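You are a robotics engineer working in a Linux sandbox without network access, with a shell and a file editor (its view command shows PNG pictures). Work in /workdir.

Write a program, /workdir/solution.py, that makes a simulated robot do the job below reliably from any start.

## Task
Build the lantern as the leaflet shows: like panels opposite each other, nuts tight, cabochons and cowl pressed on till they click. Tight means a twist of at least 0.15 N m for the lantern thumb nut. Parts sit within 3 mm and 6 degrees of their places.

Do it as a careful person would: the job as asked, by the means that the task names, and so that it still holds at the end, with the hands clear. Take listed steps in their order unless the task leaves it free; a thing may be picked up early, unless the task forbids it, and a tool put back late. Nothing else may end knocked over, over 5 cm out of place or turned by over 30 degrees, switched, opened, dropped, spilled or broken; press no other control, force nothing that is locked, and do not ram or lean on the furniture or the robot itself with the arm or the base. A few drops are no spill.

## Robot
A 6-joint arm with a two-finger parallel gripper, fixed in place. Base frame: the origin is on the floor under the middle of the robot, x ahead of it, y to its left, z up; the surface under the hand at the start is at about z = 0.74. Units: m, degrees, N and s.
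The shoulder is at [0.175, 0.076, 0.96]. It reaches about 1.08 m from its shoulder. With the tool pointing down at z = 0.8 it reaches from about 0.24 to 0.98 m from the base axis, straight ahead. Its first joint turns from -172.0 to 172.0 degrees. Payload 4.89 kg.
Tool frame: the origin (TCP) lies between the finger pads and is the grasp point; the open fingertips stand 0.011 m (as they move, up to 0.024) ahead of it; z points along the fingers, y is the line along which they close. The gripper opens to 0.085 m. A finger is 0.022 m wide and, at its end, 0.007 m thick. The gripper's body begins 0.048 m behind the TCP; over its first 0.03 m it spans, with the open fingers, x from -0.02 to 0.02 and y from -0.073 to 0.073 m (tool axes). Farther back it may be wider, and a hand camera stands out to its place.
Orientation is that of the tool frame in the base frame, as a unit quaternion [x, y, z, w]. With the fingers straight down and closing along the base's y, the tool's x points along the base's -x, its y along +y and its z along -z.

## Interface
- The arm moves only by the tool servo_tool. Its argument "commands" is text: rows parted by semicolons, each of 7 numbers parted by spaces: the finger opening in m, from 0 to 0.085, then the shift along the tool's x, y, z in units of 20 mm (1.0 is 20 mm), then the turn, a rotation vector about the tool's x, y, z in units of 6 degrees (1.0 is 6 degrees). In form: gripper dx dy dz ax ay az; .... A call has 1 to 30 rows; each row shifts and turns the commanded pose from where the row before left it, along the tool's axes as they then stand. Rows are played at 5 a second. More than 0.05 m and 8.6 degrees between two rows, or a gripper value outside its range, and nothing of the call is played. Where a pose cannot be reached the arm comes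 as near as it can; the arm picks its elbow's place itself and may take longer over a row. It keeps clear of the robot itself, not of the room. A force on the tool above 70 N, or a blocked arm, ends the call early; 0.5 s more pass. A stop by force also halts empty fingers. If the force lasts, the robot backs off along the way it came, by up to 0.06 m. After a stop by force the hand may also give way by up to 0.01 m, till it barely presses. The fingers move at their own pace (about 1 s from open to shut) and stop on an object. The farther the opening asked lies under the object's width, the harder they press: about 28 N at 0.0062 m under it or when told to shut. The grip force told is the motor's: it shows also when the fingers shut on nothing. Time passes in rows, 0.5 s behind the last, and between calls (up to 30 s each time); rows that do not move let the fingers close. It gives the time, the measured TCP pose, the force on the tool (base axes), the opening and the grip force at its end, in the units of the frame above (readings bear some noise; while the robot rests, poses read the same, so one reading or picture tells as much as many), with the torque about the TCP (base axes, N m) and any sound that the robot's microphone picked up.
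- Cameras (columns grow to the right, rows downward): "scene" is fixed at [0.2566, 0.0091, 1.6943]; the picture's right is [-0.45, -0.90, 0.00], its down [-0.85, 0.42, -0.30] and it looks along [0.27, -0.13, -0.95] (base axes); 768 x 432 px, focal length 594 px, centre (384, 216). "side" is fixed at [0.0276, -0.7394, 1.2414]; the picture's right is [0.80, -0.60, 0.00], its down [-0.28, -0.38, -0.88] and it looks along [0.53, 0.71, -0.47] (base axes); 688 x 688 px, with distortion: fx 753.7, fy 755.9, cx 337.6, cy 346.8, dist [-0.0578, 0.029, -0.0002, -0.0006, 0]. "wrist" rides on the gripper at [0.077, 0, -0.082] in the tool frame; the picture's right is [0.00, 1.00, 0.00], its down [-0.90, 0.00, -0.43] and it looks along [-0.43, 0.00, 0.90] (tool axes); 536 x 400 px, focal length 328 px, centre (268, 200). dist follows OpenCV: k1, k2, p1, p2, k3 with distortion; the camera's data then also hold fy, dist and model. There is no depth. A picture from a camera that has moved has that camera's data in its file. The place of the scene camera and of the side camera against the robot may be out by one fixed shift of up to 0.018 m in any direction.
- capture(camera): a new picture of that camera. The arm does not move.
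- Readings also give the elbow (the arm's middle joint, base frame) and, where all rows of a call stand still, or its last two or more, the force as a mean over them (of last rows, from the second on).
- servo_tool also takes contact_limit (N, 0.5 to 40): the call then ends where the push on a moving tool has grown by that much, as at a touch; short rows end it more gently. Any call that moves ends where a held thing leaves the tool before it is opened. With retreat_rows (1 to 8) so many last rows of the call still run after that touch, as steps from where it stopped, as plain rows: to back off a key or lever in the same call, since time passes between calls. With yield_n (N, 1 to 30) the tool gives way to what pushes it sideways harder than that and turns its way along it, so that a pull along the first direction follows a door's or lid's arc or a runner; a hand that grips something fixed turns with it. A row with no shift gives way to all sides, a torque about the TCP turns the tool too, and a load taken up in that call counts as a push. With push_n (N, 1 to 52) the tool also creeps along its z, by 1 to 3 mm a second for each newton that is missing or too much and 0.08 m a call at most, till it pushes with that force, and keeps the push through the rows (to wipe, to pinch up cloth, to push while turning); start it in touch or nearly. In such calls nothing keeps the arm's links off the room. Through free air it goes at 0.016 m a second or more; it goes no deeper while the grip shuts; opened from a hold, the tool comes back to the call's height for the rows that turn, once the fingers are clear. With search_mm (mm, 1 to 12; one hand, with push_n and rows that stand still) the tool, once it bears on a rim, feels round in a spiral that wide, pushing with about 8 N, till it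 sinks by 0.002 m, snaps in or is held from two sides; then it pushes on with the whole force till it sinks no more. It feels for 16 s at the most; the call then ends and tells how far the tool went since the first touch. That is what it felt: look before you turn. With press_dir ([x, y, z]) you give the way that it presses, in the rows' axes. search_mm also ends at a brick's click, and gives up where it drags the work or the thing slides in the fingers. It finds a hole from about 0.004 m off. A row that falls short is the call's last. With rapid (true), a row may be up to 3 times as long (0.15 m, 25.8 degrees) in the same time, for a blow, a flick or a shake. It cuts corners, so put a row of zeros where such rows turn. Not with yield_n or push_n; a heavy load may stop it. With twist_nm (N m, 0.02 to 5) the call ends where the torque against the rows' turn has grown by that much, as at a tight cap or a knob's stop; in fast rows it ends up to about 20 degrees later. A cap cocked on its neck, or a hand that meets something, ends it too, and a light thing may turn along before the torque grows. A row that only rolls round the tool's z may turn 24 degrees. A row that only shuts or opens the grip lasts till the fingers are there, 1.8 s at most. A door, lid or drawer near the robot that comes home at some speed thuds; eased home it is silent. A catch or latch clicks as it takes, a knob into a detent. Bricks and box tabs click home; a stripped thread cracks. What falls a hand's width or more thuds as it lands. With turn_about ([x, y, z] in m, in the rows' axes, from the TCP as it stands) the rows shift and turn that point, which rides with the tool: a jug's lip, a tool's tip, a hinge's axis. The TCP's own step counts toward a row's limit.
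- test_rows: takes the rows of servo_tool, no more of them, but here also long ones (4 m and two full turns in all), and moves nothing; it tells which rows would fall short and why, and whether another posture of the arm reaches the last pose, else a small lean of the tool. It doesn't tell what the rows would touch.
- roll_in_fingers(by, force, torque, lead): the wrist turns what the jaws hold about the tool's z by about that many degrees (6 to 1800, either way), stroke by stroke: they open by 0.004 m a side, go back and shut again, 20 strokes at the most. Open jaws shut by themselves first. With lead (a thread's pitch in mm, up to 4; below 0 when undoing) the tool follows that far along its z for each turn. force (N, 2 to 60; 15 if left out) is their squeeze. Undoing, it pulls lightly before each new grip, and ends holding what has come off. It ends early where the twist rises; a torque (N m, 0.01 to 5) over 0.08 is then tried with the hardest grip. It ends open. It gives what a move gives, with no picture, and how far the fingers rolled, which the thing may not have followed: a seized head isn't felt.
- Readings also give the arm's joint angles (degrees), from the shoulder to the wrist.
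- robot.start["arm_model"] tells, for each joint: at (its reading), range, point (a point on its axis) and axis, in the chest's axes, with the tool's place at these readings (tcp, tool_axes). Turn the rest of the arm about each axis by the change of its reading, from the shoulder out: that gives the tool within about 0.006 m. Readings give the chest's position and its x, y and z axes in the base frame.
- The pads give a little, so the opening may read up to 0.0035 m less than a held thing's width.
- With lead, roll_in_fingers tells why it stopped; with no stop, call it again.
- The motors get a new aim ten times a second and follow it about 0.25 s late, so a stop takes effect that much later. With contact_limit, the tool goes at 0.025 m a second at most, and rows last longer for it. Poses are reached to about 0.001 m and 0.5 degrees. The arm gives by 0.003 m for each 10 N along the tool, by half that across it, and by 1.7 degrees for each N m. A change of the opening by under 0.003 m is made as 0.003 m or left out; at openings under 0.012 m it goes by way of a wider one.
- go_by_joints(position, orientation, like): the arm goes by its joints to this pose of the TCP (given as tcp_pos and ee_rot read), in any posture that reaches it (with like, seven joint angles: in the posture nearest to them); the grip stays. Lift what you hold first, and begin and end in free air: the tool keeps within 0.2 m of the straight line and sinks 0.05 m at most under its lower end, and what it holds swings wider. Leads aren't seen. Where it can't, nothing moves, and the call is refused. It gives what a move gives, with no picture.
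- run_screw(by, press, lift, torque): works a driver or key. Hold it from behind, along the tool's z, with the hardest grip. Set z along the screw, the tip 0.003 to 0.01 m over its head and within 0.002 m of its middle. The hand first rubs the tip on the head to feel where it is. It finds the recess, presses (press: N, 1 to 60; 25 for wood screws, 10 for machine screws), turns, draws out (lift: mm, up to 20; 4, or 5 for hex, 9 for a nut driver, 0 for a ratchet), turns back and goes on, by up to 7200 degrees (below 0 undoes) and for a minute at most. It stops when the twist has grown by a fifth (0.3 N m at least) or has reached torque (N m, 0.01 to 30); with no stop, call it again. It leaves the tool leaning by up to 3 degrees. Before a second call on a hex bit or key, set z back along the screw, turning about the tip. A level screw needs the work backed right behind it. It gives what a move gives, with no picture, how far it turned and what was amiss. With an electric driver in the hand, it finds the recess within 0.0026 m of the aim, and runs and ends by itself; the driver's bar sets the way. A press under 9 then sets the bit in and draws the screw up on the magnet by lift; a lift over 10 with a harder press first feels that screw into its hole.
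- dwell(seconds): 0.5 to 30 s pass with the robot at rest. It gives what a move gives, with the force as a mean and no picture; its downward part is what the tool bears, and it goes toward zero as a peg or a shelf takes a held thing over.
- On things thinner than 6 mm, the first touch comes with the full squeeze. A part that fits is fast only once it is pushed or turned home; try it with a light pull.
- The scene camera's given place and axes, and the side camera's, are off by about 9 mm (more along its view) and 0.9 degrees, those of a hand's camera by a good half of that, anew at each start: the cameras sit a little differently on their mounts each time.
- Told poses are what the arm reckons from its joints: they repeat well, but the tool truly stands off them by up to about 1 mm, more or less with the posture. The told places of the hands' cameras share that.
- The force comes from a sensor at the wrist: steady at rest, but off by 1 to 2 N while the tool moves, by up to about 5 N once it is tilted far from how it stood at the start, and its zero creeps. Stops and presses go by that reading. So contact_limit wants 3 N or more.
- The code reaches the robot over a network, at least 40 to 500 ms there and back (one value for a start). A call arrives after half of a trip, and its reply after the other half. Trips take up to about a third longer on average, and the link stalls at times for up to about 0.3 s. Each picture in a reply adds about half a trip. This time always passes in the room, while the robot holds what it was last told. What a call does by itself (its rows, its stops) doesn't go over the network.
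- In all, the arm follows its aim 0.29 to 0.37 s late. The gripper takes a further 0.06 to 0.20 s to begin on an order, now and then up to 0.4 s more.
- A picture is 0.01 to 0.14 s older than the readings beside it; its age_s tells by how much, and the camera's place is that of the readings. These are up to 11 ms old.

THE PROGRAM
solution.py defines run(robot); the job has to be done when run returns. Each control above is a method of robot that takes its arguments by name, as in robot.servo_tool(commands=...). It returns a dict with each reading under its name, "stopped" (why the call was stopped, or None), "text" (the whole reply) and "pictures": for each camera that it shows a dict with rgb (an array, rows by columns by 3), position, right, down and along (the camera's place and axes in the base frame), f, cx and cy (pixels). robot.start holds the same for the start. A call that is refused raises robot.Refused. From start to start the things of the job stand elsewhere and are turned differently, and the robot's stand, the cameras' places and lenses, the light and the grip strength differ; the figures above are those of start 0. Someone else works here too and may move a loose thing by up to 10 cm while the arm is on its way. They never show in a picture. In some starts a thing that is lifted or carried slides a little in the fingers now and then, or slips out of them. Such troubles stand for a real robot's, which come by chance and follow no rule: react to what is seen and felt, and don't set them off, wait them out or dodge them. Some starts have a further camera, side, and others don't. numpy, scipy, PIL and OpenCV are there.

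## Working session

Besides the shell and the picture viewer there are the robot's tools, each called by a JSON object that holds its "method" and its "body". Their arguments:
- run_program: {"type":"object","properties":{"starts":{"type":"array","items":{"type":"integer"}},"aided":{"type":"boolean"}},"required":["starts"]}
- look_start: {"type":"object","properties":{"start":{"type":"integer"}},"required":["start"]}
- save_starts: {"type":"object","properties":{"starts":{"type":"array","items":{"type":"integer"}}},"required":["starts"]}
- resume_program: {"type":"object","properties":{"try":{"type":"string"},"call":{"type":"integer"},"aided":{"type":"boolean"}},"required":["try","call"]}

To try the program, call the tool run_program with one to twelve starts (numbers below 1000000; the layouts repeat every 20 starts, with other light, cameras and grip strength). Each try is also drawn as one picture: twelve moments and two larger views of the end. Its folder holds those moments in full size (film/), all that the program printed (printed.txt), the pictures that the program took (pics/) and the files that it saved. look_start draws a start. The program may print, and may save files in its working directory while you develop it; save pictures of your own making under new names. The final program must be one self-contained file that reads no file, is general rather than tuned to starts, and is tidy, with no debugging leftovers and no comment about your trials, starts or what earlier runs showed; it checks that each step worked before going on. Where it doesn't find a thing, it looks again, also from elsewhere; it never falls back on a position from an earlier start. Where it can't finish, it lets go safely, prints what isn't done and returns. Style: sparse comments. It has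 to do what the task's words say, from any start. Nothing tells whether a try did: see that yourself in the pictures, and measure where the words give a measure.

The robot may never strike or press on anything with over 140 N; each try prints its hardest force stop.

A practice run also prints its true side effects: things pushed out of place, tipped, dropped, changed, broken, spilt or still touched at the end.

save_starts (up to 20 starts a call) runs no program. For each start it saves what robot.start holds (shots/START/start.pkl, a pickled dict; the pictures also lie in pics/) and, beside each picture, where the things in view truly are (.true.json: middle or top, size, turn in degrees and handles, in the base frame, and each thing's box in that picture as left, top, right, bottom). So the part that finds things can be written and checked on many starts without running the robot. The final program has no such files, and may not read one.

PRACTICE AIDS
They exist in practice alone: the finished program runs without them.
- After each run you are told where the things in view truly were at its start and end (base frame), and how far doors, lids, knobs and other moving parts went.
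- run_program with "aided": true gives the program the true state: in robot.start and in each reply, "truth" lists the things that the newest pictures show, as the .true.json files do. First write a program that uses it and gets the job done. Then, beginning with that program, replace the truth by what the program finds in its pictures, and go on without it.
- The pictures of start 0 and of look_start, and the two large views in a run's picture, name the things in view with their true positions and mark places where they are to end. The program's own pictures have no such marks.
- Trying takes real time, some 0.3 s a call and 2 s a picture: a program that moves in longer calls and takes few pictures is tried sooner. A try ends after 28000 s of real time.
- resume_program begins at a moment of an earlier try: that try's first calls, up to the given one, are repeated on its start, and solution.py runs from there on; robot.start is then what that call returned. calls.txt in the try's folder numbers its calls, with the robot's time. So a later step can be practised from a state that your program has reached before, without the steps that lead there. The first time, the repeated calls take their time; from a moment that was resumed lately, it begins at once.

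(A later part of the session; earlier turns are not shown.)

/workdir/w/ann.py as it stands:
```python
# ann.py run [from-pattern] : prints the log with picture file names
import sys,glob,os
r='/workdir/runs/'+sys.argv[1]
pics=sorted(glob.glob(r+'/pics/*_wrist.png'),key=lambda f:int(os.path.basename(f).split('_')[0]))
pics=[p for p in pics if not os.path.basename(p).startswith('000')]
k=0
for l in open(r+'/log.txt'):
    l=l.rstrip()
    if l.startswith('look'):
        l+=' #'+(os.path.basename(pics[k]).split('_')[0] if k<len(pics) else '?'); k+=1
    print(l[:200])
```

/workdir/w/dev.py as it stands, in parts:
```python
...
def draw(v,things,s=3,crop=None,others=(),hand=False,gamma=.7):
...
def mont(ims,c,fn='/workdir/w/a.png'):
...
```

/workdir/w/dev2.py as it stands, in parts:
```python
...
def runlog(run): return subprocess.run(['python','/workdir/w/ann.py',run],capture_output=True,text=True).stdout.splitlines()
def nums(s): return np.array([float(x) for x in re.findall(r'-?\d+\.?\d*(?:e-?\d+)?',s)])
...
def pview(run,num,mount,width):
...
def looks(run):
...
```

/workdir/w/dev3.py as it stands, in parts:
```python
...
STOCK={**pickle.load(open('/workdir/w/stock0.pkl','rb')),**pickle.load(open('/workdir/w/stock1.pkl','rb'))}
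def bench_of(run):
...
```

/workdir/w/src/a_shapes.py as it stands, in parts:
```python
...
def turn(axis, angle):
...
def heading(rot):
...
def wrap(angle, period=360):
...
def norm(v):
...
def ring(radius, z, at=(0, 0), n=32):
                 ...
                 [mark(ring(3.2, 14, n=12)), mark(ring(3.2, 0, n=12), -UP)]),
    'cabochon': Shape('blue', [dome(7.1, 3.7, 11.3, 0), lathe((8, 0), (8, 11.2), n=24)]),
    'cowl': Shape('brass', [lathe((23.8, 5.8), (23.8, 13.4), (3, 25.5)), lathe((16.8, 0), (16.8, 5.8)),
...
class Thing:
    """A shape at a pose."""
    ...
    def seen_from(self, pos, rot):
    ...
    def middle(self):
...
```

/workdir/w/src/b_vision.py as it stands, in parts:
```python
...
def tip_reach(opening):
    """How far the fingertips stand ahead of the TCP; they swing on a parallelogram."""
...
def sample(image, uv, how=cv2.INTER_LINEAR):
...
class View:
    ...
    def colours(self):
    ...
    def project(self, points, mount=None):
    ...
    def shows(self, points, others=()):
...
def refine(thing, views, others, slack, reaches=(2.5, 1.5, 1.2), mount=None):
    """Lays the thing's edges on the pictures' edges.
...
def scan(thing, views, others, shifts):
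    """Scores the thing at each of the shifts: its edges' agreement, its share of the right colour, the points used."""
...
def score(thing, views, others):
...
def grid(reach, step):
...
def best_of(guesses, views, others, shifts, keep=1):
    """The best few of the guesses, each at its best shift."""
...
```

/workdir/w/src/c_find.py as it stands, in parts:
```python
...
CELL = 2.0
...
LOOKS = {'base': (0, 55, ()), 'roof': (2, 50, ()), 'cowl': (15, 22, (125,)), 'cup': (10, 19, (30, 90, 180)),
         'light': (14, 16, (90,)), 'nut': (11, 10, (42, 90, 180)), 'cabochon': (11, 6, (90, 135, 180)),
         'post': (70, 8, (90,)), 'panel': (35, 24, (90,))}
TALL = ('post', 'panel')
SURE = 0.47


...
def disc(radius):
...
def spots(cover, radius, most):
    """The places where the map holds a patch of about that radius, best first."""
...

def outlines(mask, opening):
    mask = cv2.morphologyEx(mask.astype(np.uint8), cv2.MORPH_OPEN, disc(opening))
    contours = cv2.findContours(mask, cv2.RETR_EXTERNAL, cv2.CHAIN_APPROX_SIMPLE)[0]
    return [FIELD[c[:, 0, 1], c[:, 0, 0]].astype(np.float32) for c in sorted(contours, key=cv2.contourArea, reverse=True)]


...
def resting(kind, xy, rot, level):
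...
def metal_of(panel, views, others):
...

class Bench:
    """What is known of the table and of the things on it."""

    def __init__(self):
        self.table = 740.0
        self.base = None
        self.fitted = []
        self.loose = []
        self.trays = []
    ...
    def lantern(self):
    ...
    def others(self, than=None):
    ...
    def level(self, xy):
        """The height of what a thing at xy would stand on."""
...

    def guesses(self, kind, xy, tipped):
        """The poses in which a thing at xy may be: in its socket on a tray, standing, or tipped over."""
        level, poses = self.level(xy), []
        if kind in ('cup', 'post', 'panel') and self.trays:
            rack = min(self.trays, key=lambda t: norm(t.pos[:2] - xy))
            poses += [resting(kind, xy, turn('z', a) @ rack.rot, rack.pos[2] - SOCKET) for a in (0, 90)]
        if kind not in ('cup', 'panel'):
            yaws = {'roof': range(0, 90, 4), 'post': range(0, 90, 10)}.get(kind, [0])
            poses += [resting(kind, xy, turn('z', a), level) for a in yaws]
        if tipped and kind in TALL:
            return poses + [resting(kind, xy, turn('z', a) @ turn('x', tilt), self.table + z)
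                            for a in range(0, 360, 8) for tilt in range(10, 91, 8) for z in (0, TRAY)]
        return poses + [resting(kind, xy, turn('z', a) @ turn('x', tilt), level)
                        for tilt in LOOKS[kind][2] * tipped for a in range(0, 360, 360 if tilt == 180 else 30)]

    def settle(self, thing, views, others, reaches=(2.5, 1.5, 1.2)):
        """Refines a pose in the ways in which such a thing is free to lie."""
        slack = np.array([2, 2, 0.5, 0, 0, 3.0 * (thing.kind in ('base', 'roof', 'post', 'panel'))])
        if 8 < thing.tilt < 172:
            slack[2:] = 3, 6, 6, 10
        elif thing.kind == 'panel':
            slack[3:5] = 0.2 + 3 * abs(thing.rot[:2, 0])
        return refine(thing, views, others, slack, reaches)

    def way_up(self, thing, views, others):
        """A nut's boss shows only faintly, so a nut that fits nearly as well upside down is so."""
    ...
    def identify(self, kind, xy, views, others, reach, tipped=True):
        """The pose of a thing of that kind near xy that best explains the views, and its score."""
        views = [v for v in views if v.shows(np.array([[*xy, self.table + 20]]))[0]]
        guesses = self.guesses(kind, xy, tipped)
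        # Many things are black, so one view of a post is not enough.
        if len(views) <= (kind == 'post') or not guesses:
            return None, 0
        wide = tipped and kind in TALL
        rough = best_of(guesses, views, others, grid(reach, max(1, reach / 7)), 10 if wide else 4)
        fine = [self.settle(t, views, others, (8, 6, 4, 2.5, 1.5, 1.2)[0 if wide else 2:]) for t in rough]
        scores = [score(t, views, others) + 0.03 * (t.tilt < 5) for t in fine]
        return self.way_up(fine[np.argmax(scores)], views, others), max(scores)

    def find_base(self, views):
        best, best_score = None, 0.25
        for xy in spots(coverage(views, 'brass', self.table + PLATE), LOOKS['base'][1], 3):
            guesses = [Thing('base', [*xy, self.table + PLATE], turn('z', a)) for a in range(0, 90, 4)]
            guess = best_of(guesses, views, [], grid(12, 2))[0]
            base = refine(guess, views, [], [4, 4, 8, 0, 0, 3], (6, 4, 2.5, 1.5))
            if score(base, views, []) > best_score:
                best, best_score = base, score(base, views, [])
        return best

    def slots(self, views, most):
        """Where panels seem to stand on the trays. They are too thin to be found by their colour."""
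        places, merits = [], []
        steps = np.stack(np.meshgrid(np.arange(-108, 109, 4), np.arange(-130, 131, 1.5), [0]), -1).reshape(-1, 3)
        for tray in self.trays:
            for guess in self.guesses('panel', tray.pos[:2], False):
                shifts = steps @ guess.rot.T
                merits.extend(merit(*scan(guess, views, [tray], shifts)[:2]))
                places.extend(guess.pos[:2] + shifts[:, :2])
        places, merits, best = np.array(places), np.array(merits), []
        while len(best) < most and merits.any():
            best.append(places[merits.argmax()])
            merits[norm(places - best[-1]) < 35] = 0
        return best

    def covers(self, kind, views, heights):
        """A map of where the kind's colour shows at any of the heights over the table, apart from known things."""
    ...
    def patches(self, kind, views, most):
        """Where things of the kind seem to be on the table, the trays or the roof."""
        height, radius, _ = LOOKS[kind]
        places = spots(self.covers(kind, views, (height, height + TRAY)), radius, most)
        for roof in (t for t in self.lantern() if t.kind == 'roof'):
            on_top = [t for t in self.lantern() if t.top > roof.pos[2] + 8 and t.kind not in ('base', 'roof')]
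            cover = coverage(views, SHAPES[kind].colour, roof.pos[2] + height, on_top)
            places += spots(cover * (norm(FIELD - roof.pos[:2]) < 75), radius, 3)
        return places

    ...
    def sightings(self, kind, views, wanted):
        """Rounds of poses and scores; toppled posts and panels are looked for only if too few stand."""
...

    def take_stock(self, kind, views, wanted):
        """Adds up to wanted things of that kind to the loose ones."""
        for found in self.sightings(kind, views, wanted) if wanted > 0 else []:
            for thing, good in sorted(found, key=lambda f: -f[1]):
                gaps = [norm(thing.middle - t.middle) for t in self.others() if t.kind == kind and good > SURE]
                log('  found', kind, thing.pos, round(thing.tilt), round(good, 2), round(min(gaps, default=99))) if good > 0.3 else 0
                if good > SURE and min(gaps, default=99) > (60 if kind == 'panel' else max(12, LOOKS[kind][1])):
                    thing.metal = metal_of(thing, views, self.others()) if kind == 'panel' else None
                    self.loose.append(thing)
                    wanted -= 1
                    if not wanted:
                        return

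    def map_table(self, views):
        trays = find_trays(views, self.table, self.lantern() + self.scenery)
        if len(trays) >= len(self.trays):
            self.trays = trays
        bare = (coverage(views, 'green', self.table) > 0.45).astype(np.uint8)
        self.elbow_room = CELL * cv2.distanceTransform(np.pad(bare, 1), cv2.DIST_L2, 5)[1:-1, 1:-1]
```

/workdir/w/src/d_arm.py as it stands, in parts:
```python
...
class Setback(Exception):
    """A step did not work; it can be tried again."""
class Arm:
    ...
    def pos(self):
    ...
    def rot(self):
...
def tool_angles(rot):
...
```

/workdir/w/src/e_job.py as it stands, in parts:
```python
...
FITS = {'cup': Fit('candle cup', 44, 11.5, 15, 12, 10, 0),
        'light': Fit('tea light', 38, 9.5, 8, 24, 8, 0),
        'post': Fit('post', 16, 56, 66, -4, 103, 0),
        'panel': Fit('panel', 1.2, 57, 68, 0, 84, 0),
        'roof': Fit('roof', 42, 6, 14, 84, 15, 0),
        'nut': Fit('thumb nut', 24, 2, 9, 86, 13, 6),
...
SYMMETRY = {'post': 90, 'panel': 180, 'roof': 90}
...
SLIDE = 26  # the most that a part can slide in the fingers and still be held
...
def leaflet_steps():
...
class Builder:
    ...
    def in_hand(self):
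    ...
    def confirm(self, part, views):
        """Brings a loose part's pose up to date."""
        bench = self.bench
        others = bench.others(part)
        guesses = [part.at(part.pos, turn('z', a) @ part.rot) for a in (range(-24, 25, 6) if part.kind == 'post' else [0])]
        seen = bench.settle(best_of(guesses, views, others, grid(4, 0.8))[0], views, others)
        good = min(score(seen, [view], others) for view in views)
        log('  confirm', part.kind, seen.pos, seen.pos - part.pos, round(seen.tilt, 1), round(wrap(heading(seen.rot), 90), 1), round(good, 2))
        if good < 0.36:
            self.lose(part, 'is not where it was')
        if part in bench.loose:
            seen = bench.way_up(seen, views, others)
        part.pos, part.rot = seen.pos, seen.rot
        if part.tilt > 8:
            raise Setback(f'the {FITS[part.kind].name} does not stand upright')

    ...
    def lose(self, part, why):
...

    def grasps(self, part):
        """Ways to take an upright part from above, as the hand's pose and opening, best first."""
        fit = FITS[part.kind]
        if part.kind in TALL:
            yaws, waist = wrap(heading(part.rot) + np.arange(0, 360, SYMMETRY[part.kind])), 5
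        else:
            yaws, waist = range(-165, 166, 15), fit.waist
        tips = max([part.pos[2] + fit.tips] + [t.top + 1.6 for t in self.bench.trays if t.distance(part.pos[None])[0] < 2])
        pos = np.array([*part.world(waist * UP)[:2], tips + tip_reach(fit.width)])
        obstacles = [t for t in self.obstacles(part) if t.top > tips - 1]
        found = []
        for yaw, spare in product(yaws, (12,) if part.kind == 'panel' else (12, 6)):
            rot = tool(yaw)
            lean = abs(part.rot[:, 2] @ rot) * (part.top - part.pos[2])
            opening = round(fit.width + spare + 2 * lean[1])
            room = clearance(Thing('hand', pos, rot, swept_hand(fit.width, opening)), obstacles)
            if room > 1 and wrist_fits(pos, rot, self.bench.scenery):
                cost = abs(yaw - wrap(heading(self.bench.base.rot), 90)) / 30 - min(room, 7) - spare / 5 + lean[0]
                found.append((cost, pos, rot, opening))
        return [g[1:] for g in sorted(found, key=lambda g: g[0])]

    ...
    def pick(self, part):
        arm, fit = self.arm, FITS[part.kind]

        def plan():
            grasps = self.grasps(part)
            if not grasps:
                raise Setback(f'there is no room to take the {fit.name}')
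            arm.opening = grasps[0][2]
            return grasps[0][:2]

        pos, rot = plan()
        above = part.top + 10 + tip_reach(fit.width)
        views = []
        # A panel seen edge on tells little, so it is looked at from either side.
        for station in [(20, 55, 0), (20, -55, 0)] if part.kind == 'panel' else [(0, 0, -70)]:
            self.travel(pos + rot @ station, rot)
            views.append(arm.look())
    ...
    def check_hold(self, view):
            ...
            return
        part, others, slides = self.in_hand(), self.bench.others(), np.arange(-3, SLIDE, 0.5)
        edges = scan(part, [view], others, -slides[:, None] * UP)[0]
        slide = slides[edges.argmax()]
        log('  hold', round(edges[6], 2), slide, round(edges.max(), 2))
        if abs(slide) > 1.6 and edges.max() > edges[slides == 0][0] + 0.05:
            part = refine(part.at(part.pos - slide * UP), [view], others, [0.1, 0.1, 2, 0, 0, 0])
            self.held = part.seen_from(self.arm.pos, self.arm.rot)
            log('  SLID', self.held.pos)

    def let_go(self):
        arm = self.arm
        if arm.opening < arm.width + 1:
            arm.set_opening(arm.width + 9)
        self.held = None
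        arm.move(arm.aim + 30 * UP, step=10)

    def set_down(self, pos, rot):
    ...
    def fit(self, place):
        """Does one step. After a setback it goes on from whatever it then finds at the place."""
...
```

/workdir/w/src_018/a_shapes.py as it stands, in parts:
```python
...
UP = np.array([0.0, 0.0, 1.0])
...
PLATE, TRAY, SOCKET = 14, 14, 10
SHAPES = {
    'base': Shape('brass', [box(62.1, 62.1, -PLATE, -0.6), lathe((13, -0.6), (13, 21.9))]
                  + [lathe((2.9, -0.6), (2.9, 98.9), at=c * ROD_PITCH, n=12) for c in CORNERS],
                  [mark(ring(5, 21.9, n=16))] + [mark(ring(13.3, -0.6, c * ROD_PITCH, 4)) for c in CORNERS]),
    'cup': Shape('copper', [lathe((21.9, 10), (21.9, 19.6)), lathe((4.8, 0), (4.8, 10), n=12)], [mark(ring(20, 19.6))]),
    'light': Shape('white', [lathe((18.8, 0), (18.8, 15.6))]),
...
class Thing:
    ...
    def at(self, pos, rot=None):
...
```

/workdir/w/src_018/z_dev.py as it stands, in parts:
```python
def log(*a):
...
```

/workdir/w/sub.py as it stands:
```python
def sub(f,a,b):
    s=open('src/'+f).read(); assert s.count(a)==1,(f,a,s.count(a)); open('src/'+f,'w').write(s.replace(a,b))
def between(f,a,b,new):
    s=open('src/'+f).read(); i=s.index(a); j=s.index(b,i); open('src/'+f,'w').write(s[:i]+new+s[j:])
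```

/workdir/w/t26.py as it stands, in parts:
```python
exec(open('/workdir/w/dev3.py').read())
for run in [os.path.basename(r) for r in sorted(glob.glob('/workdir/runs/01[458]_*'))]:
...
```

```bash
cd /workdir/w; export OMP_NUM_THREADS=1; python - <<'E'
from sub import *
sub('e_job.py','''        if part.kind in TALL:
            yaws, waist = wrap(heading(part.rot) + np.arange(0, 360, SYMMETRY[part.kind])), 5
        else:''','''        if part.kind in TALL:
            yaws, waist = wrap(heading(part.rot) + np.arange(0, 360, SYMMETRY[part.kind])), 5
        elif part.kind == 'roof':
            # The collar has twelve flats.
            yaws, waist = wrap(heading(part.rot) + np.arange(15, 360, 30)), fit.waist
        else:''')
between('e_job.py','''        part, others, slides = self.in_hand()''','''    def let_go''','''        part, others, slides = self.in_hand(), self.bench.others(), np.arange(-3, SLIDE, 0.5)
        if part.kind == 'roof':
            guesses = [part.at(part.pos, turn('z', a) @ part.rot) for a in range(-16, 17, 2)]
            part = best_of(guesses, [view], others, -slides[:, None] * UP)[0]
            part = refine(part, [view], others, [0.5, 0.5, 2, 0, 0, 2], (4, 2.5, 1.5, 1.2))
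            log('  hold roof', part.pos - self.in_hand().pos, heading(part.rot @ self.in_hand().rot.T), score(part, [view], others))
        else:
            edges = scan(part, [view], others, -slides[:, None] * UP)[0]
            slide = slides[edges.argmax()]
            log('  hold', round(edges[6], 2), slide, round(edges.max(), 2))
            if abs(slide) > 1.6 and edges.max() > edges[slides == 0][0] + 0.05:
                part = refine(part.at(part.pos - slide * UP), [view], others, [0.1, 0.1, 2, 0, 0, 0])
                log('  SLID', part.pos - self.in_hand().pos)
        self.held = part.seen_from(self.arm.pos, self.arm.rot)

''')
E
python ann.py 018_start28 | grep -nE "^==|SETBACK" | head -60;  python ann.py 018_start28 | awk '/== nut/{f=1} f' | head -120
```

```text
42:== cup 40.1
57:== light 107.1
83:== post 198.7
90:SETBACK stopped in row 8: the held thing left the tool; the commanded pose is now the measured one 214.4 [ 726.  -120.7  967.6] 0.0
110:== post 266.7
125:== post 303.4
140:== post 341.3
155:== panel 379.3
173:== panel 429.8
179:SETBACK stopped in row 5: the held thing left the tool; the commanded pose is now the measured one 450.6 [593.9  33.1 936.1] 0.0
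210:== panel 540.6
228:== panel 592.4
246:== roof 644.0
261:== nut 677.7
281:== nut 873.8
301:== nut 1064.3
310:SETBACK stopped in row 5: the held thing left the tool; the commanded pose is now the measured one 1082.7 [ 623.4 -467.1  893.5] 8.8
325:SETBACK stopped in row 4: the held thing left the tool; the commanded pose is now the measured one 1118.6 [ 634.7 -386.2  903.2] 8.8
342:SETBACK the thumb nut was in the way of the fingers 1150.5 [ 631.1 -468.4  798.5] 35.6
357:SETBACK the thumb nut was in the way of the fingers 1182.5 [ 631.2 -468.8  798.6] 36.4
371:SETBACK the thumb nut was in the way of the fingers 1213.9 [ 630.6 -468.1  797.9] 36.8
385:SETBACK the thumb nut was in the way of the fingers 1245.8 [ 631.  -468.8  798.4] 36.8
399:SETBACK the thumb nut was in the way of the fingers 1276.2 [ 631.  -467.9  798.1] 36.0
413:SETBACK the thumb nut was in the way of the fingers 1307.3 [ 630.7 -468.6  791.3] 36.0
426:SETBACK the thumb nut was in the way of the fingers 1337.5 [ 630.1 -469.3  789.5] 36.8
== nut 677.7
look 36.4 #378
  confirm nut [ 623.42 -413.33  754.  ] [-0.06  0.31 -0.  ] 0.0 0.0 0.58
  way up 0.23
look 36.4 #381
  confirm nut [ 623.56 -413.36  754.16] [ 0.12 -0.06  0.16] 0.0 0.0 0.5
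  way up 0.3
  at grasp [-0.35  0.08  0.15] [-30.02  -0.08] 36
  held [-0.43  0.   26.18] 23.2 33.7
look 23.2 #388
  hold 0.36 0.0 0.36
  lantern [ 703.77 -262.84  754.34] 60.88 [ 0.01 -0.31] -0.26 0.66
  over [-0.07 -0.38 19.38] [-29.12   0.  ]
  lowered 6.8 [-0.24  0.81] [ 0.1  1.  -0.1] stopped in row 13: the force on the tool changed b
  rolled 1050.0 None [ 686.2 -201.   870.3] [-179.2    -0.58] 768.9
  rolled 900.0 None [ 686.5 -201.1  867. ] [-178.74   -0.35] 832.0
  rolled 241.0 the twist at the wrist rose to the torque asked for [ 686.8 -201.1  864.8] [-13.1    0.05] 867.6
look 60.0 #400
  lantern [ 703.29 -262.94  754.34] 61.1 [-0.48 -0.1 ] 0.22 0.69
  in place -1.0 0.52 0.47
== nut 873.8
look 36.0 #403
  confirm nut [ 579.33 -413.99  754.18] [-0.06  0.27 -0.01] 0.0 0.0 0.58
  way up 0.21
look 36.0 #405
  confirm nut [ 579.42 -413.91  754.27] [0.06 0.03 0.09] 0.0 0.0 0.49
  way up 0.31
  at grasp [0.61 0.04 0.16] [-29.8    0.36] 36
  held [ 0.26  0.   26.39] 23.2 33.4
look 23.2 #412
  hold 0.44 0.0 0.44
  lantern [ 703.94 -262.43  754.34] 61.36 [0.65 0.5 ] 0.25 0.72
  over [ 0.31 -0.98 18.96] [-28.64   0.  ]
  lowered 6.7 [-0.04  0.41] [-0.2  1.2 -0.2] stopped in row 10: the force on the tool changed b
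  rolled 1060.0 None [ 721.7 -323.9  871.4] [171.28  -0.56] 963.5
  rolled 900.0 None [ 723.  -323.8  869.8] [171.05  -0.06] 1025.8
  rolled 202.0 the twist at the wrist rose to the torque asked for [ 722.  -323.7  869.9] [-56.31   0.72] 1059.2
look 60.4 #423
  lantern [ 703.28 -263.03  754.34] 61.57 [-0.66 -0.6 ] 0.22 0.69
  in place -1.0 0.58 0.55
== nut 1064.3
look 36.4 #425
  confirm nut [ 624.1  -467.28  754.08] [0.02 0.46 0.01] 0.0 0.0 0.57
  way up 0.23
look 36.4 #427
  confirm nut [ 624.1  -467.28  754.16] [0.04 0.06 0.06] 0.0 0.0 0.51
  way up 0.32
  at grasp [-0.17 -0.46  0.34] [-30.02   0.11] 36
  held [-0.04  0.   26.47] 23.2 34.0
SETBACK stopped in row 5: the held thing left the tool; the commanded pose is now the measured one 1082.7 [ 623.4 -467.1  893.5] 8.8
look 85.2 #437
look 85.2 #439
look 85.2 #441
  way up 0.15
  found nut [ 657.93 -449.55  754.26] 0 0.37 99
look 36.4 #443
  confirm nut [ 624.82 -521.29  754.25] [-0.08  0.17  0.  ] 0.0 0.0 0.6
  way up 0.24
look 36.4 #445
  confirm nut [ 624.8  -521.23  754.3 ] [-0.04  0.06  0.05] 0.0 0.0 0.53
  way up 0.29
  at grasp [-0.26  0.5  -0.27] [-29.91  -0.16] 36
  held [ 0.23  0.   26.16] 22.0 33.7
  heard thud
SETBACK stopped in row 4: the held thing left the tool; the commanded pose is now the measured one 1118.6 [ 634.7 -386.2  903.2] 8.8
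look 85.2 #455
look 85.2 #457
look 85.2 #459
  way up 0.21
  way up 0.1
  way up -0.0
  way up 0.03
  way up -0.05
  found nut [ 630.68 -468.41  754.16] 0 0.67 191
  found nut [ 657.8  -449.73  768.48] 180 0.38 99
look 35.6 #462
  confirm nut [ 630.74 -468.41  754.17] [0.05 0.   0.01] 0.0 0.0 0.55
  way up 0.23
look 35.6 #464
  confirm nut [ 630.85 -468.42  754.31] [0.13 0.01 0.12] 0.0 0.0 0.52
  way up 0.3
SETBACK the thumb nut was in the way of the fingers 1150.5 [ 631.1 -468.4  798.5] 35.6
look 85.2 #471
look 85.2 #473
look 85.2 #475
  way up 0.25
  way up 0.15
  way up 0.02
  found nut [ 631.11 -468.47  754.13] 0 0.67 191
  found nut [ 659.03 -451.66  754.29] 0 0.33 99
look 36.4 #477
  confirm nut [ 631.01 -468.24  754.13] [-0.1   0.23  0.  ] 0.0 0.0 0.55
  way up 0.23
look 36.4 #479
  confirm nut [ 631.09 -468.48  754.29] [ 0.07 -0.25  0.16] 0.0 0.0 0.53
  way up 0.27
SETBACK the thumb nut was in the way of the fingers 1182.5 [ 631.2 -468.8  798.6] 36.4
look 85.2 #486
look 85.2 #488
look 85.2 #490
  way up 0.22
  way up 0.1
  found nut [ 630.98 -468.53  753.96] 0 0.64 191
  found nut [ 663.69 -451.9   758.15] 44 0.32 99
look 36.8 #493
  confirm nut [ 630.74 -468.28  753.96] [-0.24  0.25  0.  ] 0.0 0.0 0.53
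  way up 0.22
look 36.8 #495
  confirm nut [ 630.99 -468.29  754.16] [ 0.23 -0.06  0.21] 0.0 0.0 0.51
  way up 0.27
SETBACK the thumb nut was in the way of the fingers 1213.9 [ 630.6 -468.1  797.9] 36.8
look 85.2 #502
look 85.2 #504
look 85.2 #506
  way up 0.23
  way up 0.16
  found nut [ 631.08 -468.38  754.2 ] 0 0.66 191
  found nut [ 658.39 -449.89  754.08] 0 0.35 99
look 36.8 #508
  confirm nut [ 630.68 -468.45  754.22] [-0.41 -0.07  0.02] 0.0 0.0 0.52
```

```bash
cd /workdir/w; export OMP_NUM_THREADS=1; R=/workdir/runs/018_start28/pics; python mm.py a.png 0.97 3 $R/437_wrist.png $R/441_wrist.png $R/457_wrist.png $R/462_wrist.png $R/464_wrist.png $R/475_wrist.png
```

```text
(no output)
```

View /workdir/w/a.png

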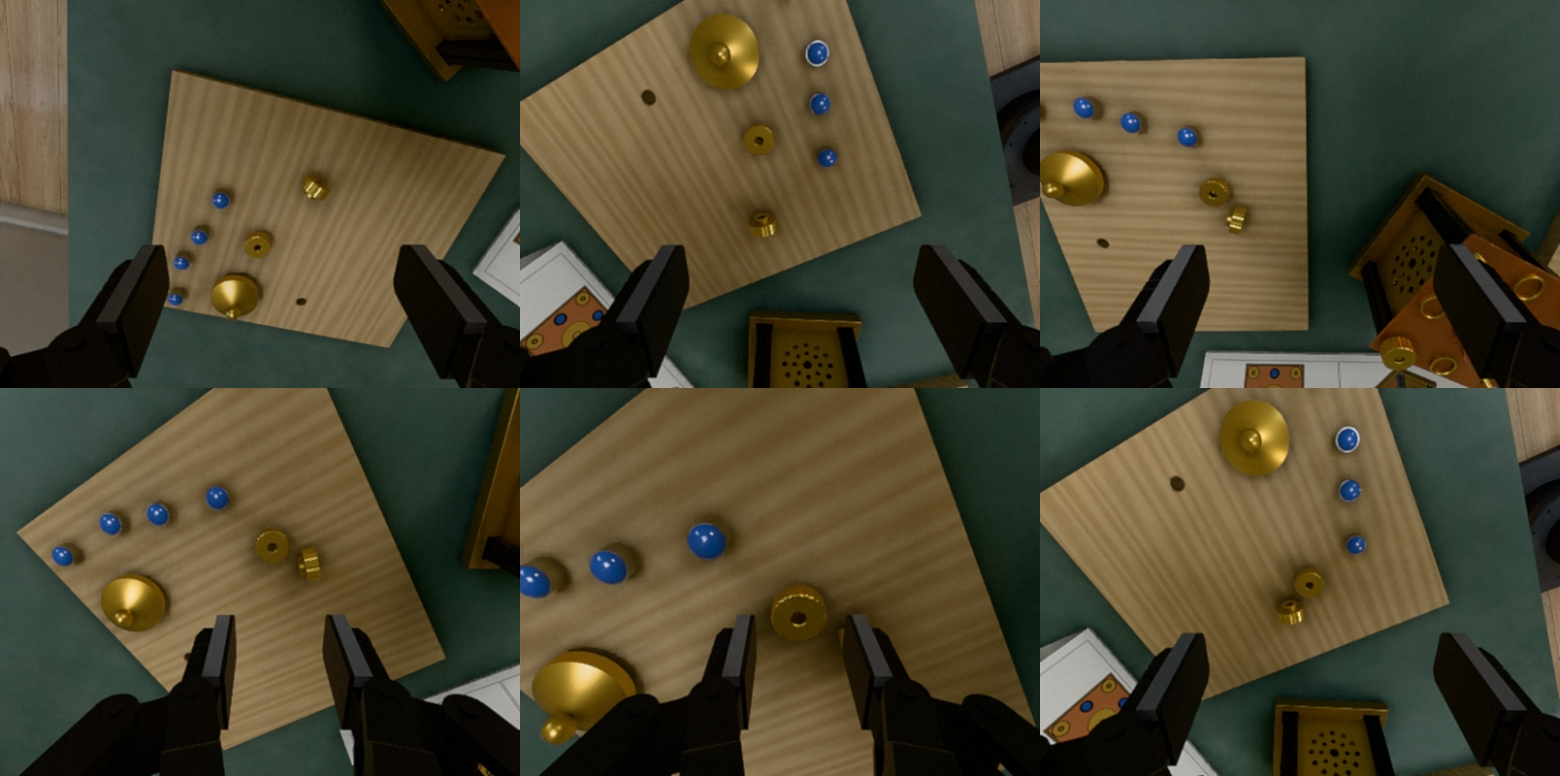

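```bash
cd /workdir/w; export OMP_NUM_THREADS=1; cat > t27.py <<'E'
exec(open('/workdir/w/dev3.py').read())
run='018_start28'; mount,b=bench_of(run); L=dict(looks(run)); b.loose=[t for t in b.loose if t.kind in('cabochon','cowl')]; b.fitted=leaflet_steps()[:13]
ims=[]
for ns in (['437','439','441'],['455','457','459'],['471','473','475']):
    V=[pview(run,n,mount,L[n]) for n in ns]
    print(b.patches('nut',V,5))
    xy=min(b.patches('nut',V,5),key=lambda p:norm(p-[660,-452]))
    G=[resting('nut',xy,turn('z',a)@turn('x',90),b.level(xy)) for a in range(0,360,10)]
    for g in best_of(G,V,b.others(),grid(7,1),3):
        s=b.settle(g,V,b.others(),(4,2.5,1.5,1.2)); print(s.middle,s.rot[:,2],score(g,V,b.others()),scan(s,V,b.others(),np.zeros((1,3))))
    t,sc=b.identify('nut',xy,V,b.others(),7); print('ident',t.middle,t.tilt,sc)
    s=b.settle(best_of(G,V,b.others(),grid(7,1))[0],V,b.others(),(4,2.5,1.5,1.2))
    ims+=[draw(v,[s],6,(s.middle,28)) for v in V]
mont(ims,3)
E
python t27.py
```

```text
[array([ 656., -450.]), array([ 624., -520.]), array([ 672., -450.]), array([ 632., -534.]), array([ 640., -520.]), array([ 668., -320.])]
[ 657.25 -452.31  765.29] [0.28 0.96 0.  ] 0.37646395686013595 (array([0.42]), array([0.99]), 174)
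[ 657.28 -452.27  765.29] [0.28 0.96 0.01] 0.3675983302066565 (array([0.42]), array([0.99]), 172)
[ 658.41 -448.63  765.21] [-0.3  -0.95  0.  ] 0.3541953571264583 (array([0.38]), array([0.99]), 158)
  way up 0.14
ident [ 657.8  -449.23  761.25] 0.0 0.3577733902956375
[array([ 630., -466.]), array([ 658., -450.]), array([ 638., -480.]), array([ 672., -458.]), array([ 820., -302.]), array([ 736., -286.]), array([ 638., -282.]), array([ 662., -246.])]
[ 657.23 -452.25  765.64] [0.3  0.96 0.02] 0.4468867491236226 (array([0.5]), array([0.98]), 153)
[ 657.28 -452.18  765.67] [0.28 0.96 0.02] 0.40237575274401555 (array([0.49]), array([0.98]), 154)
[ 658.26 -448.72  765.66] [-0.32 -0.95  0.01] 0.40280922790526075 (array([0.42]), array([0.99]), 153)
  way up 0.09
ident [ 658.09 -449.16  761.41] 180.0 0.37979227468381427
[array([ 628., -468.]), array([ 658., -452.]), array([ 674., -452.]), array([ 642., -476.]), array([ 666., -438.]), array([ 672., -322.]), array([ 676., -306.])]
[ 658.47 -448.65  765.07] [-0.29 -0.96  0.  ] 0.36497246629141467 (array([0.41]), array([0.99]), 158)
[ 657.51 -452.1   765.15] [0.27 0.96 0.03] 0.36112308778139757 (array([0.41]), array([0.99]), 174)
[ 657.49 -452.11  765.15] [0.27 0.96 0.02] 0.3588336181881719 (array([0.42]), array([0.99]), 172)
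  way up 0.12
ident [ 659.06 -451.64  761.27] 0.0 0.3306690843738255
```

View /workdir/w/a.png

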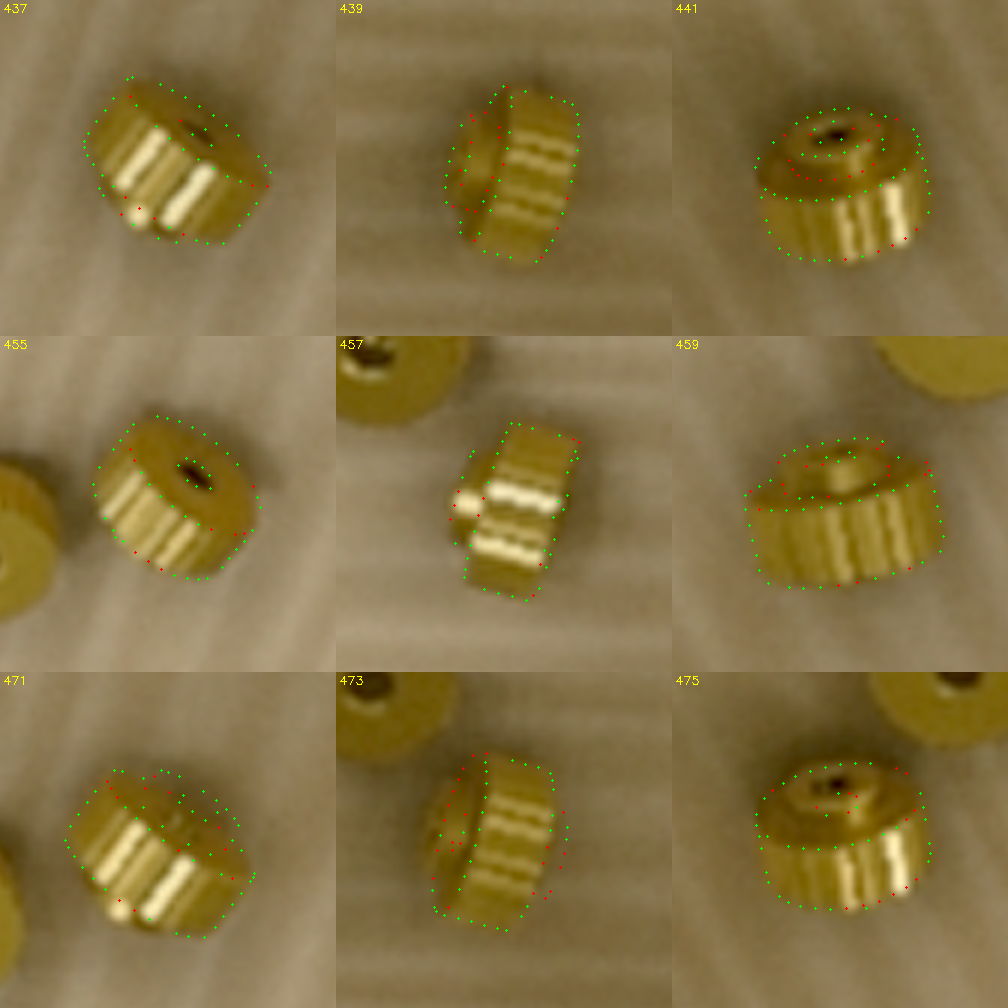

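```bash
cd /workdir/w; export OMP_NUM_THREADS=1 OPENBLAS_NUM_THREADS=1; cat > t28.py <<'E'
# false candidates: with all true things known, what is the best other candidate of each kind?
exec(open('/workdir/w/dev3.py').read())
def log(*a): pass
k=int(sys.argv[1])
for run in sorted(STOCK)[k::4]:
    mount,b=bench_of(run); L=looks(run)
    for name,V in (('sweep',L[:7]),('three',L[8:11])):
        V=[pview(run,n,mount,w) for n,w in V]; o=[]
        for kind in ('cup','light','nut','cabochon','cowl','roof'):
            best=(0,None)
            for t,s in next(b.sightings(kind,V,1)):
                if t is not None and s>best[0] and min([norm(t.middle-x.middle) for x in b.others() if x.kind==kind])>max(12,LOOKS[kind][1]): best=(s,t)
            if best[0]>.25: o.append(f'{kind} {best[0]:.2f} {best[1].middle.round()} {best[1].tilt:.0f}')
        print(run[9:],name,*o,flush=True)
E
(python t28.py 0 > o0.txt 2>&1 & python t28.py 1 > o1.txt 2>&1; wait); cat o0.txt o1.txt
```

```text
0 sweep cup 0.27 [940. 450. 752.] 29 nut 0.43 [670. 402. 752.] 89 cowl 0.29 [635. 328. 757.] 123
0 three cowl 0.25 [410.  39. 770.] 128
24 sweep nut 0.34 [581. 366. 751.] 41 cowl 0.26 [627. 381. 758.] 126
24 three light 0.26 [ 232. -234.  759.] 87
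36 sweep nut 0.37 [680. 223. 747.] 180 cowl 0.33 [740. 225. 757.] 124
36 three
28 sweep nut 0.39 [ 420. -806.  753.] 92 cowl 0.30 [782. 159. 755.] 122
28 three light 0.38 [ 432. -433.  759.] 90
33 sweep light 0.27 [ 312. -597.  759.] 88 nut 0.34 [680. 174. 751.] 86 cowl 0.29 [689. 303. 755.] 119
33 three nut 0.30 [ 445. -396.  751.] 43
40 sweep nut 0.35 [580. 319. 751.] 41 cowl 0.30 [636. 326. 757.] 125
40 three nut 0.33 [ 346. -237.  751.] 42
15 sweep nut 0.37 [631. 224. 747.] 180 cowl 0.34 [637. 208. 756.] 122
15 three
25 sweep nut 0.33 [466. 186. 766.] 86 cowl 0.28 [683. 470. 755.] 124
25 three light 0.31 [ 283. -288.  758.] 92
37 sweep light 0.27 [ 333. -820.  759.] 91 nut 0.30 [676. 316. 751.] 45 cowl 0.36 [763. 396. 757.] 120
37 three
30 sweep nut 0.40 [663. 428. 751.] 89 cowl 0.32 [637. 257. 755.] 122
30 three nut 0.26 [ 398. -287.  751.] 42
34 sweep nut 0.35 [734. 421. 751.] 90 cowl 0.38 [793. 277. 755.] 123
34 three
41 sweep light 0.38 [ 323. -590.  761.] 96 nut 0.44 [680. 224. 747.] 180 cowl 0.32 [738. 221. 757.] 122
41 three
```

```bash
cd /workdir/w; export OMP_NUM_THREADS=1 OPENBLAS_NUM_THREADS=1; cat > t28.py <<'E'
exec(open('/workdir/w/dev3.py').read())
def log(*a): pass
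def spill(thing, views, others):
    around = thing.middle + ring(thing.shape.reach + 4, 0)
    seen = [sample(v.colours[thing.shape.colour], v.project(around[v.shows(around, [thing, *others])]), cv2.INTER_NEAREST) for v in views]
    return np.concatenate([*seen, [0]]).mean()
k=int(sys.argv[1])
for run in sorted(STOCK)[k::4]:
    mount,b=bench_of(run); L=looks(run)
    for name,V in (('sweep',L[:7]),('three',L[8:11])):
        V=[pview(run,n,mount,w) for n,w in V]; o=[]
        for kind in ('cup','light','nut','cabochon','cowl','roof'):
            best=(0,None)
            for t,s in next(b.sightings(kind,V,1)):
                if t is not None and min([norm(t.middle-x.middle) for x in b.others() if x.kind==kind])>max(12,LOOKS[kind][1]):
                    s2=s*(1-spill(t,V,b.others()))
                    if s2>best[0]: best=(s2,t,s)
            if best[0]>.2: o.append(f'{kind} {best[0]:.2f} ({best[2]:.2f}) {best[1].middle.round()} {best[1].tilt:.0f}')
        tr={}
        for t in b.loose: tr[t.kind]=max(tr.get(t.kind,0),spill(t,V,b.lantern()+b.trays))
        print(run[9:],name,*o,'| true',np.array(list(tr.values())),flush=True)
E
(python t28.py 0 > o0.txt 2>&1 & python t28.py 1 > o1.txt 2>&1; wait); cat o0.txt o1.txt
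```

```text
0 sweep cup 0.27 (0.27) [940. 450. 752.] 29 nut 0.25 (0.26) [487. 175. 766.] 90 cowl 0.21 (0.27) [587. 306. 755.] 123 | true [0.   0.2  0.11 0.05 0.   0.06 0.01 0.  ]
0 three nut 0.21 (0.22) [416.  39. 765.] 90 cowl 0.25 (0.25) [410.  39. 770.] 128 | true [0.02 0.58 0.5  0.   0.   0.   0.12 0.  ]
24 sweep nut 0.21 (0.34) [581. 366. 751.] 41 | true [0.   0.22 0.11 0.09 0.   0.03 0.   0.  ]
24 three | true [0.02 0.73 0.17 0.   0.   0.   0.08 0.03]
36 sweep nut 0.30 (0.37) [680. 223. 747.] 180 cowl 0.24 (0.26) [681. 210. 755.] 123 | true [0.   0.25 0.11 0.05 0.   0.04 0.   0.  ]
36 three nut 0.21 (0.22) [ 459. -336.  750.] 40 | true [0.02 0.33 0.08 0.   0.   0.   0.23 0.  ]
28 sweep nut 0.31 (0.39) [ 420. -806.  753.] 92 cowl 0.26 (0.30) [782. 159. 755.] 122 | true [0.01 0.31 0.14 0.09 0.   0.   0.   0.  ]
28 three | true [0.02 0.33 0.17 0.   0.   0.   0.18 0.  ]
33 sweep nut 0.23 (0.34) [680. 174. 751.] 86 cowl 0.20 (0.26) [686. 158. 755.] 121 | true [0.   0.27 0.12 0.06 0.   0.   0.   0.  ]
33 three nut 0.27 (0.30) [ 445. -396.  751.] 43 | true [0.02 0.3  0.08 0.   0.   0.   0.29 0.  ]
40 sweep nut 0.22 (0.35) [580. 319. 751.] 41 cowl 0.20 (0.28) [588. 306. 756.] 121 | true [0.   0.18 0.08 0.05 0.   0.05 0.01 0.  ]
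40 three nut 0.30 (0.33) [ 346. -237.  751.] 42 | true [0.   0.65 0.   0.   0.   0.   0.12 0.  ]
15 sweep nut 0.27 (0.37) [631. 224. 747.] 180 cowl 0.28 (0.34) [637. 208. 756.] 122 | true [0.   0.22 0.12 0.04 0.   0.   0.01 0.  ]
15 three | true [0.   0.39 0.14 0.   0.   0.   0.16 0.  ]
25 sweep nut 0.32 (0.33) [466. 186. 766.] 86 cowl 0.21 (0.27) [633. 307. 756.] 119 | true [0.   0.21 0.1  0.02 0.   0.02 0.02 0.  ]
25 three | true [0.03 0.75 0.14 0.   0.   0.   0.5  0.  ]
37 sweep nut 0.21 (0.29) [662. 419. 750.] 42 cowl 0.22 (0.27) [672. 444. 757.] 126 | true [0.   0.23 0.12 0.03 0.   0.04 0.01 0.  ]
37 three | true [0.02 0.37 0.   0.   0.   0.   0.   0.  ]
30 sweep nut 0.26 (0.38) [629. 268. 748.] 41 cowl 0.25 (0.32) [637. 257. 755.] 122 | true [0.   0.16 0.12 0.05 0.   0.03 0.   0.  ]
30 three nut 0.25 (0.26) [ 398. -287.  751.] 42 | true [0.   0.67 0.08 0.   0.   0.   0.12 0.  ]
34 sweep cowl 0.28 (0.31) [732. 260. 754.] 124 | true [0.   0.21 0.16 0.06 0.   0.04 0.02 0.  ]
34 three | true [0.   0.35 0.   0.2  0.   0.   0.19 0.  ]
41 sweep nut 0.36 (0.44) [680. 224. 747.] 180 | true [0.   0.24 0.13 0.04 0.   0.03 0.   0.  ]
41 three nut 0.25 (0.25) [ 469. -337.  751.] 41 | true [0.   0.39 0.33 0.   0.   0.   0.31 0.  ]
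```

```bash
cd /workdir/w; export OMP_NUM_THREADS=1 OPENBLAS_NUM_THREADS=1; python - <<'E'
from sub import *
between('c_find.py','    def guesses(self','    def settle(','''    def standing(self, kind, xy):
        """The upright poses of a thing at xy: in its socket on a tray, or free."""
        poses = []
        if kind in ('cup', 'post', 'panel') and self.trays:
            rack = min(self.trays, key=lambda t: norm(t.pos[:2] - xy))
            poses += [resting(kind, xy, turn('z', a) @ rack.rot, rack.pos[2] - SOCKET) for a in (0, 90)]
        if kind not in ('cup', 'panel'):
            yaws = {'roof': range(0, 90, 4), 'post': range(0, 90, 10)}.get(kind, [0])
            poses += [resting(kind, xy, turn('z', a), self.level(xy)) for a in yaws]
        return poses

    def lying(self, kind, xy):
        """The poses of a thing at xy that leans or has tipped over."""
        if kind in TALL:
            return [resting(kind, xy, turn('z', a) @ turn('x', tilt), self.table + z)
                    for a in range(0, 360, 8) for tilt in range(10, 91, 8) for z in (0, TRAY)]
        return [resting(kind, xy, turn('z', a) @ turn('x', tilt), self.level(xy))
                for tilt in LOOKS[kind][2] for a in range(0, 360, 360 if tilt == 180 else 15)]

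''')
between('c_find.py','''        guesses = self.guesses(kind, xy, tipped)
        # Many''','    def find_base(','''        best, best_score = None, 0
        # Many things are black, so one view of a post is not enough.
        for poses in (self.standing, self.lying)[:1 + tipped] if len(views) > (kind == 'post') else []:
            wide = tipped and kind in TALL
            for guess in best_of(poses(kind, xy), views, others, grid(reach, max(1, reach / 7)), 10 if wide else 5):
                thing = self.settle(guess, views, others, (8, 6, 4, 2.5, 1.5, 1.2)[0 if wide else 2:])
                good = score(thing, views, others) + 0.03 * (thing.tilt < 5)
                if good > best_score:
                    best, best_score = thing, good
            if best_score > 0.62:
                break
        return best and self.way_up(best, views, others), best_score

''')
sub('c_find.py',"self.guesses('panel', tray.pos[:2], False)","self.standing('panel', tray.pos[:2])")
sub('c_find.py','''        places = spots(self.covers(kind, views, (height, height + TRAY)), radius, most)
''','''        cover = self.covers(kind, views, (height, height + TRAY))
        places = spots(without_large(cover, 2 * SHAPES[kind].reach + 55), radius, most)
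''')
sub('c_find.py','''def outlines(mask, opening):''','''def without_large(cover, size):
    """The map without the patches that are longer than size."""
    _, labels, boxes, _ = cv2.connectedComponentsWithStats((cover > 0.5).astype(np.uint8))
    large = np.r_[False, CELL * boxes[1:, 2:4].max(1) > size][labels]
    return cover * (1 - cv2.dilate(large.astype(np.uint8), disc(10)))


def outlines(mask, opening):''')
between('c_find.py','    def take_stock(','    def map_table(','''    def is_new(self, thing):
        spacing = 60 if thing.kind == 'panel' else max(12, LOOKS[thing.kind][1])
        return all(norm(thing.middle - t.middle) > (spacing if t.kind == thing.kind else 12) for t in self.others())

    def take_stock(self, kind, views, wanted):
        """Adds up to wanted things of that kind to the loose ones. Tipped ones get a closer look before they are taken."""
        for found in self.sightings(kind, views, wanted) if wanted > 0 else []:
            for thing, good in sorted(found, key=lambda f: -f[1]):
                log('  found', kind, thing.pos, round(thing.tilt), round(good, 2), self.is_new(thing)) if good > 0.3 else 0
                if good > LIKELY and (good > SURE or kind not in TALL and 8 < thing.tilt < 172) and self.is_new(thing):
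                    thing.metal = metal_of(thing, views, self.others()) if kind == 'panel' else None
                    self.loose.append(thing)
                    wanted -= 1
                    if not wanted:
                        return

''')
sub('c_find.py','SURE = 0.47\n','SURE, LIKELY = 0.47, 0.36\n')
sub('e_job.py','''        if good < 0.36:
            self.lose(part, 'is not where it was')
        if part in''','''        if good < LIKELY:
            self.lose(part, 'is not where it was')
        if part in''')
sub('e_job.py','''        if good < 0.36:
            self.lose(part, 'is not where it was')
        seen = foot''','''        if good < LIKELY:
            self.lose(part, 'is not where it was')
        seen = foot''')
E
cat > t28.py <<'E'
exec(open('/workdir/w/dev3.py').read())
def log(*a): pass
k=int(sys.argv[1])
for run in sorted(STOCK)[k::2]:
    mount,b=bench_of(run); L=looks(run)
    for name,V in (('sweep',L[:7]),('three',L[8:11])):
        V=[pview(run,n,mount,w) for n,w in V]; o=[]
        for kind in ('cup','light','nut','cabochon','cowl','roof'):
            best=(0,None)
            for t,s in next(b.sightings(kind,V,1)):
                if t is not None and s>best[0] and b.is_new(t): best=(s,t)
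            if best[0]>.27: o.append(f'{kind} {best[0]:.2f} {best[1].middle.round()} {best[1].tilt:.0f}')
        print(run[9:],name,*o,flush=True)
E
(python t28.py 0 > o0.txt 2>&1 & python t28.py 1 > o1.txt 2>&1; wait); cat o0.txt o1.txt; python t27.py | grep -E "ident"
```

```text
0 sweep
0 three
2 sweep nut 0.37 [468. 189. 767.] 89
2 three nut 0.30 [462. 150. 767.] 90
24 sweep
24 three
26 sweep nut 0.31 [605.  34. 770.] 95
26 three
36 sweep nut 0.32 [488.  83. 765.] 86
36 three
38 sweep nut 0.40 [455. 129. 767.] 87
38 three light 0.36 [720.  31. 759.] 90
28 sweep
28 three
31 sweep nut 0.30 [485.  81. 767.] 87
31 three nut 0.28 [ 363. -229.  750.] 43
33 sweep light 0.27 [ 312. -597.  759.] 88 nut 0.29 [568. -65. 767.] 90
33 three nut 0.30 [ 445. -396.  751.] 43
35 sweep nut 0.38 [460.  93. 767.] 97
35 three nut 0.30 [ 395. -330.  750.] 42
40 sweep nut 0.32 [407. 174. 766.] 86
40 three nut 0.33 [ 346. -237.  751.] 42
42 sweep nut 0.30 [529.  82. 765.] 95
42 three
15 sweep nut 0.28 [467.  88. 766.] 89
15 three
23 sweep light 0.33 [ 300. -125.  759.] 93
23 three
25 sweep nut 0.33 [466. 186. 766.] 86
25 three
29 sweep nut 0.39 [435. 253. 765.] 94
29 three
37 sweep nut 0.35 [502. 174. 767.] 90 cowl 0.31 [675. 441. 756.] 124
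37 three
27 sweep nut 0.45 [ 422. -782.  751.] 90
27 three
30 sweep nut 0.34 [523.  38. 767.] 88
30 three
32 sweep nut 0.31 [385. 193. 764.] 88
32 three nut 0.32 [380. 164. 766.] 91
34 sweep nut 0.44 [575. 138. 766.] 90
34 three
39 sweep nut 0.33 [518.  24. 766.] 98
39 three
41 sweep nut 0.32 [577. -12. 767.] 90
41 three nut 0.28 [ 469. -337.  750.] 42
ident [ 657.25 -452.28  765.32] 89.7536909485862 0.421273770591594
ident [ 657.28 -452.12  765.56] 88.34868215364742 0.4957799047488142
ident [ 657.54 -452.08  765.14] 88.50709016683028 0.4155203346882179
```

```bash
cd /workdir/w; export OMP_NUM_THREADS=1 OPENBLAS_NUM_THREADS=1; python - <<'E'
from sub import *
sub('c_find.py','''class Bench:''','''def clutter(points, views, others):
    """The share of the points that every view of them shows against something other than bare table or tray."""
    seen, bare = np.zeros((2, len(points)), bool)
    for view in views:
        shown = view.shows(points, others)
        seen |= shown
        bare |= shown & (sample(view.colours['wood'] | view.colours['green'], view.project(points), cv2.INTER_NEAREST) > 0)
    return (seen & ~bare).mean()


class Bench:''')
sub('e_job.py','    def grasps(self, part):','    def grasps(self, part, views=()):')
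sub('e_job.py','''                found.append((cost, pos, rot, opening))
''','''                pads = [(x, side * (opening / 2 + y), tip_reach(fit.width))
                        for x in (-10, -5, 0, 5, 10) for y in (0, 4, 8) for side in (1, -1)]
                cost += 25 * clutter(pos + np.array(pads) @ rot.T, views, [part]) * (part.kind not in (*TALL, 'roof'))
                found.append((cost, pos, rot, opening))
''')
sub('e_job.py','''            grasps = self.grasps(part)
            if not grasps:
                raise Setback(f'there is no room to take the {fit.name}')''','''            grasps = self.grasps(part, views[:1])
            if not grasps:
                raise Setback(f'there is no room to take the {fit.name}')''')
sub('e_job.py','''        arm, fit = self.arm, FITS[part.kind]

        def plan():''','''        arm, fit, views = self.arm, FITS[part.kind], []

        def plan():''')
sub('e_job.py','''        above = part.top + 10 + tip_reach(fit.width)
        views = []
''','''        above = part.top + 10 + tip_reach(fit.width)
''')
E
cat > t29.py <<'E'
exec(open('/workdir/w/dev3.py').read())
run='018_start28'; mount,b=bench_of(run); L=dict(looks(run)); b.loose=[t for t in b.loose if t.kind in('cabochon','cowl')]; b.fitted=leaflet_steps()[:13]
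B=Builder.__new__(Builder); B.bench=b; B.held=None
nut=Thing('nut',[630.74,-468.41,754.17]); b.loose.append(nut)
v=pview(run,'462',mount,35.6)
for V in ([],[v]): print([(round(tool_angles(g[1])[0]),g[2]) for g in B.grasps(nut,V)][:12])
# does it change the choice in ordinary picks?
for run in sorted(STOCK)[::3]:
    mount,b=bench_of(run); B.bench=b; R=runlog(run); k=-1; o=[]
    for i,l in enumerate(R):
        if l.startswith('SETBACK'): break
        if l.startswith('=='): k+=1; b.fitted=leaflet_steps()[:k]
        if l.startswith('  held') and last in b.loose: b.loose.remove(last)
        if l.startswith('  confirm'):
            kind=l.split()[1]; p=nums(l)[:3]; last=min([t for t in b.loose if t.kind==kind],key=lambda t:norm(t.pos-p)); last.pos=p
            if R[i-2].startswith('==') and kind not in TALL:
                v=pview(run,R[i-1].split('#')[1],mount,float(R[i-1].split()[1]))
                a=[(round(tool_angles(g[1])[0]),g[2]) for V in ([],[v]) for g in B.grasps(last,V)[:1]]
                o.append(kind[:3]+('' if a[0]==a[1] else str(a)))
    print(run,*o)
E
python t29.py
```

```text
[(-30, 36), (-15, 36), (-45, 36), (0, 36), (-60, 36), (-30, 30), (15, 36), (-75, 36), (-15, 30), (-45, 30), (30, 36), (-90, 36)]
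[(-15, 36), (0, 36), (15, 36), (-15, 30), (30, 36), (-30, 30), (0, 30), (45, 36), (-105, 36), (-30, 36), (-45, 30), (15, 30)]
014_start0 cup lig roo nut nut nut nut cab cab cab cab cow
015_start23 cup lig roo nut nut nut nut cab cab cab cab cow
015_start26 cup
015_start37 cup lig roo nut[(30, 36), (15, 36)] nut nut nut cab cab cab cab cow
018_start28 cup
018_start32 cup lig roo
018_start35 cup lig roo nut nut nut cab cab cab cab cow
018_start41 cup lig
```

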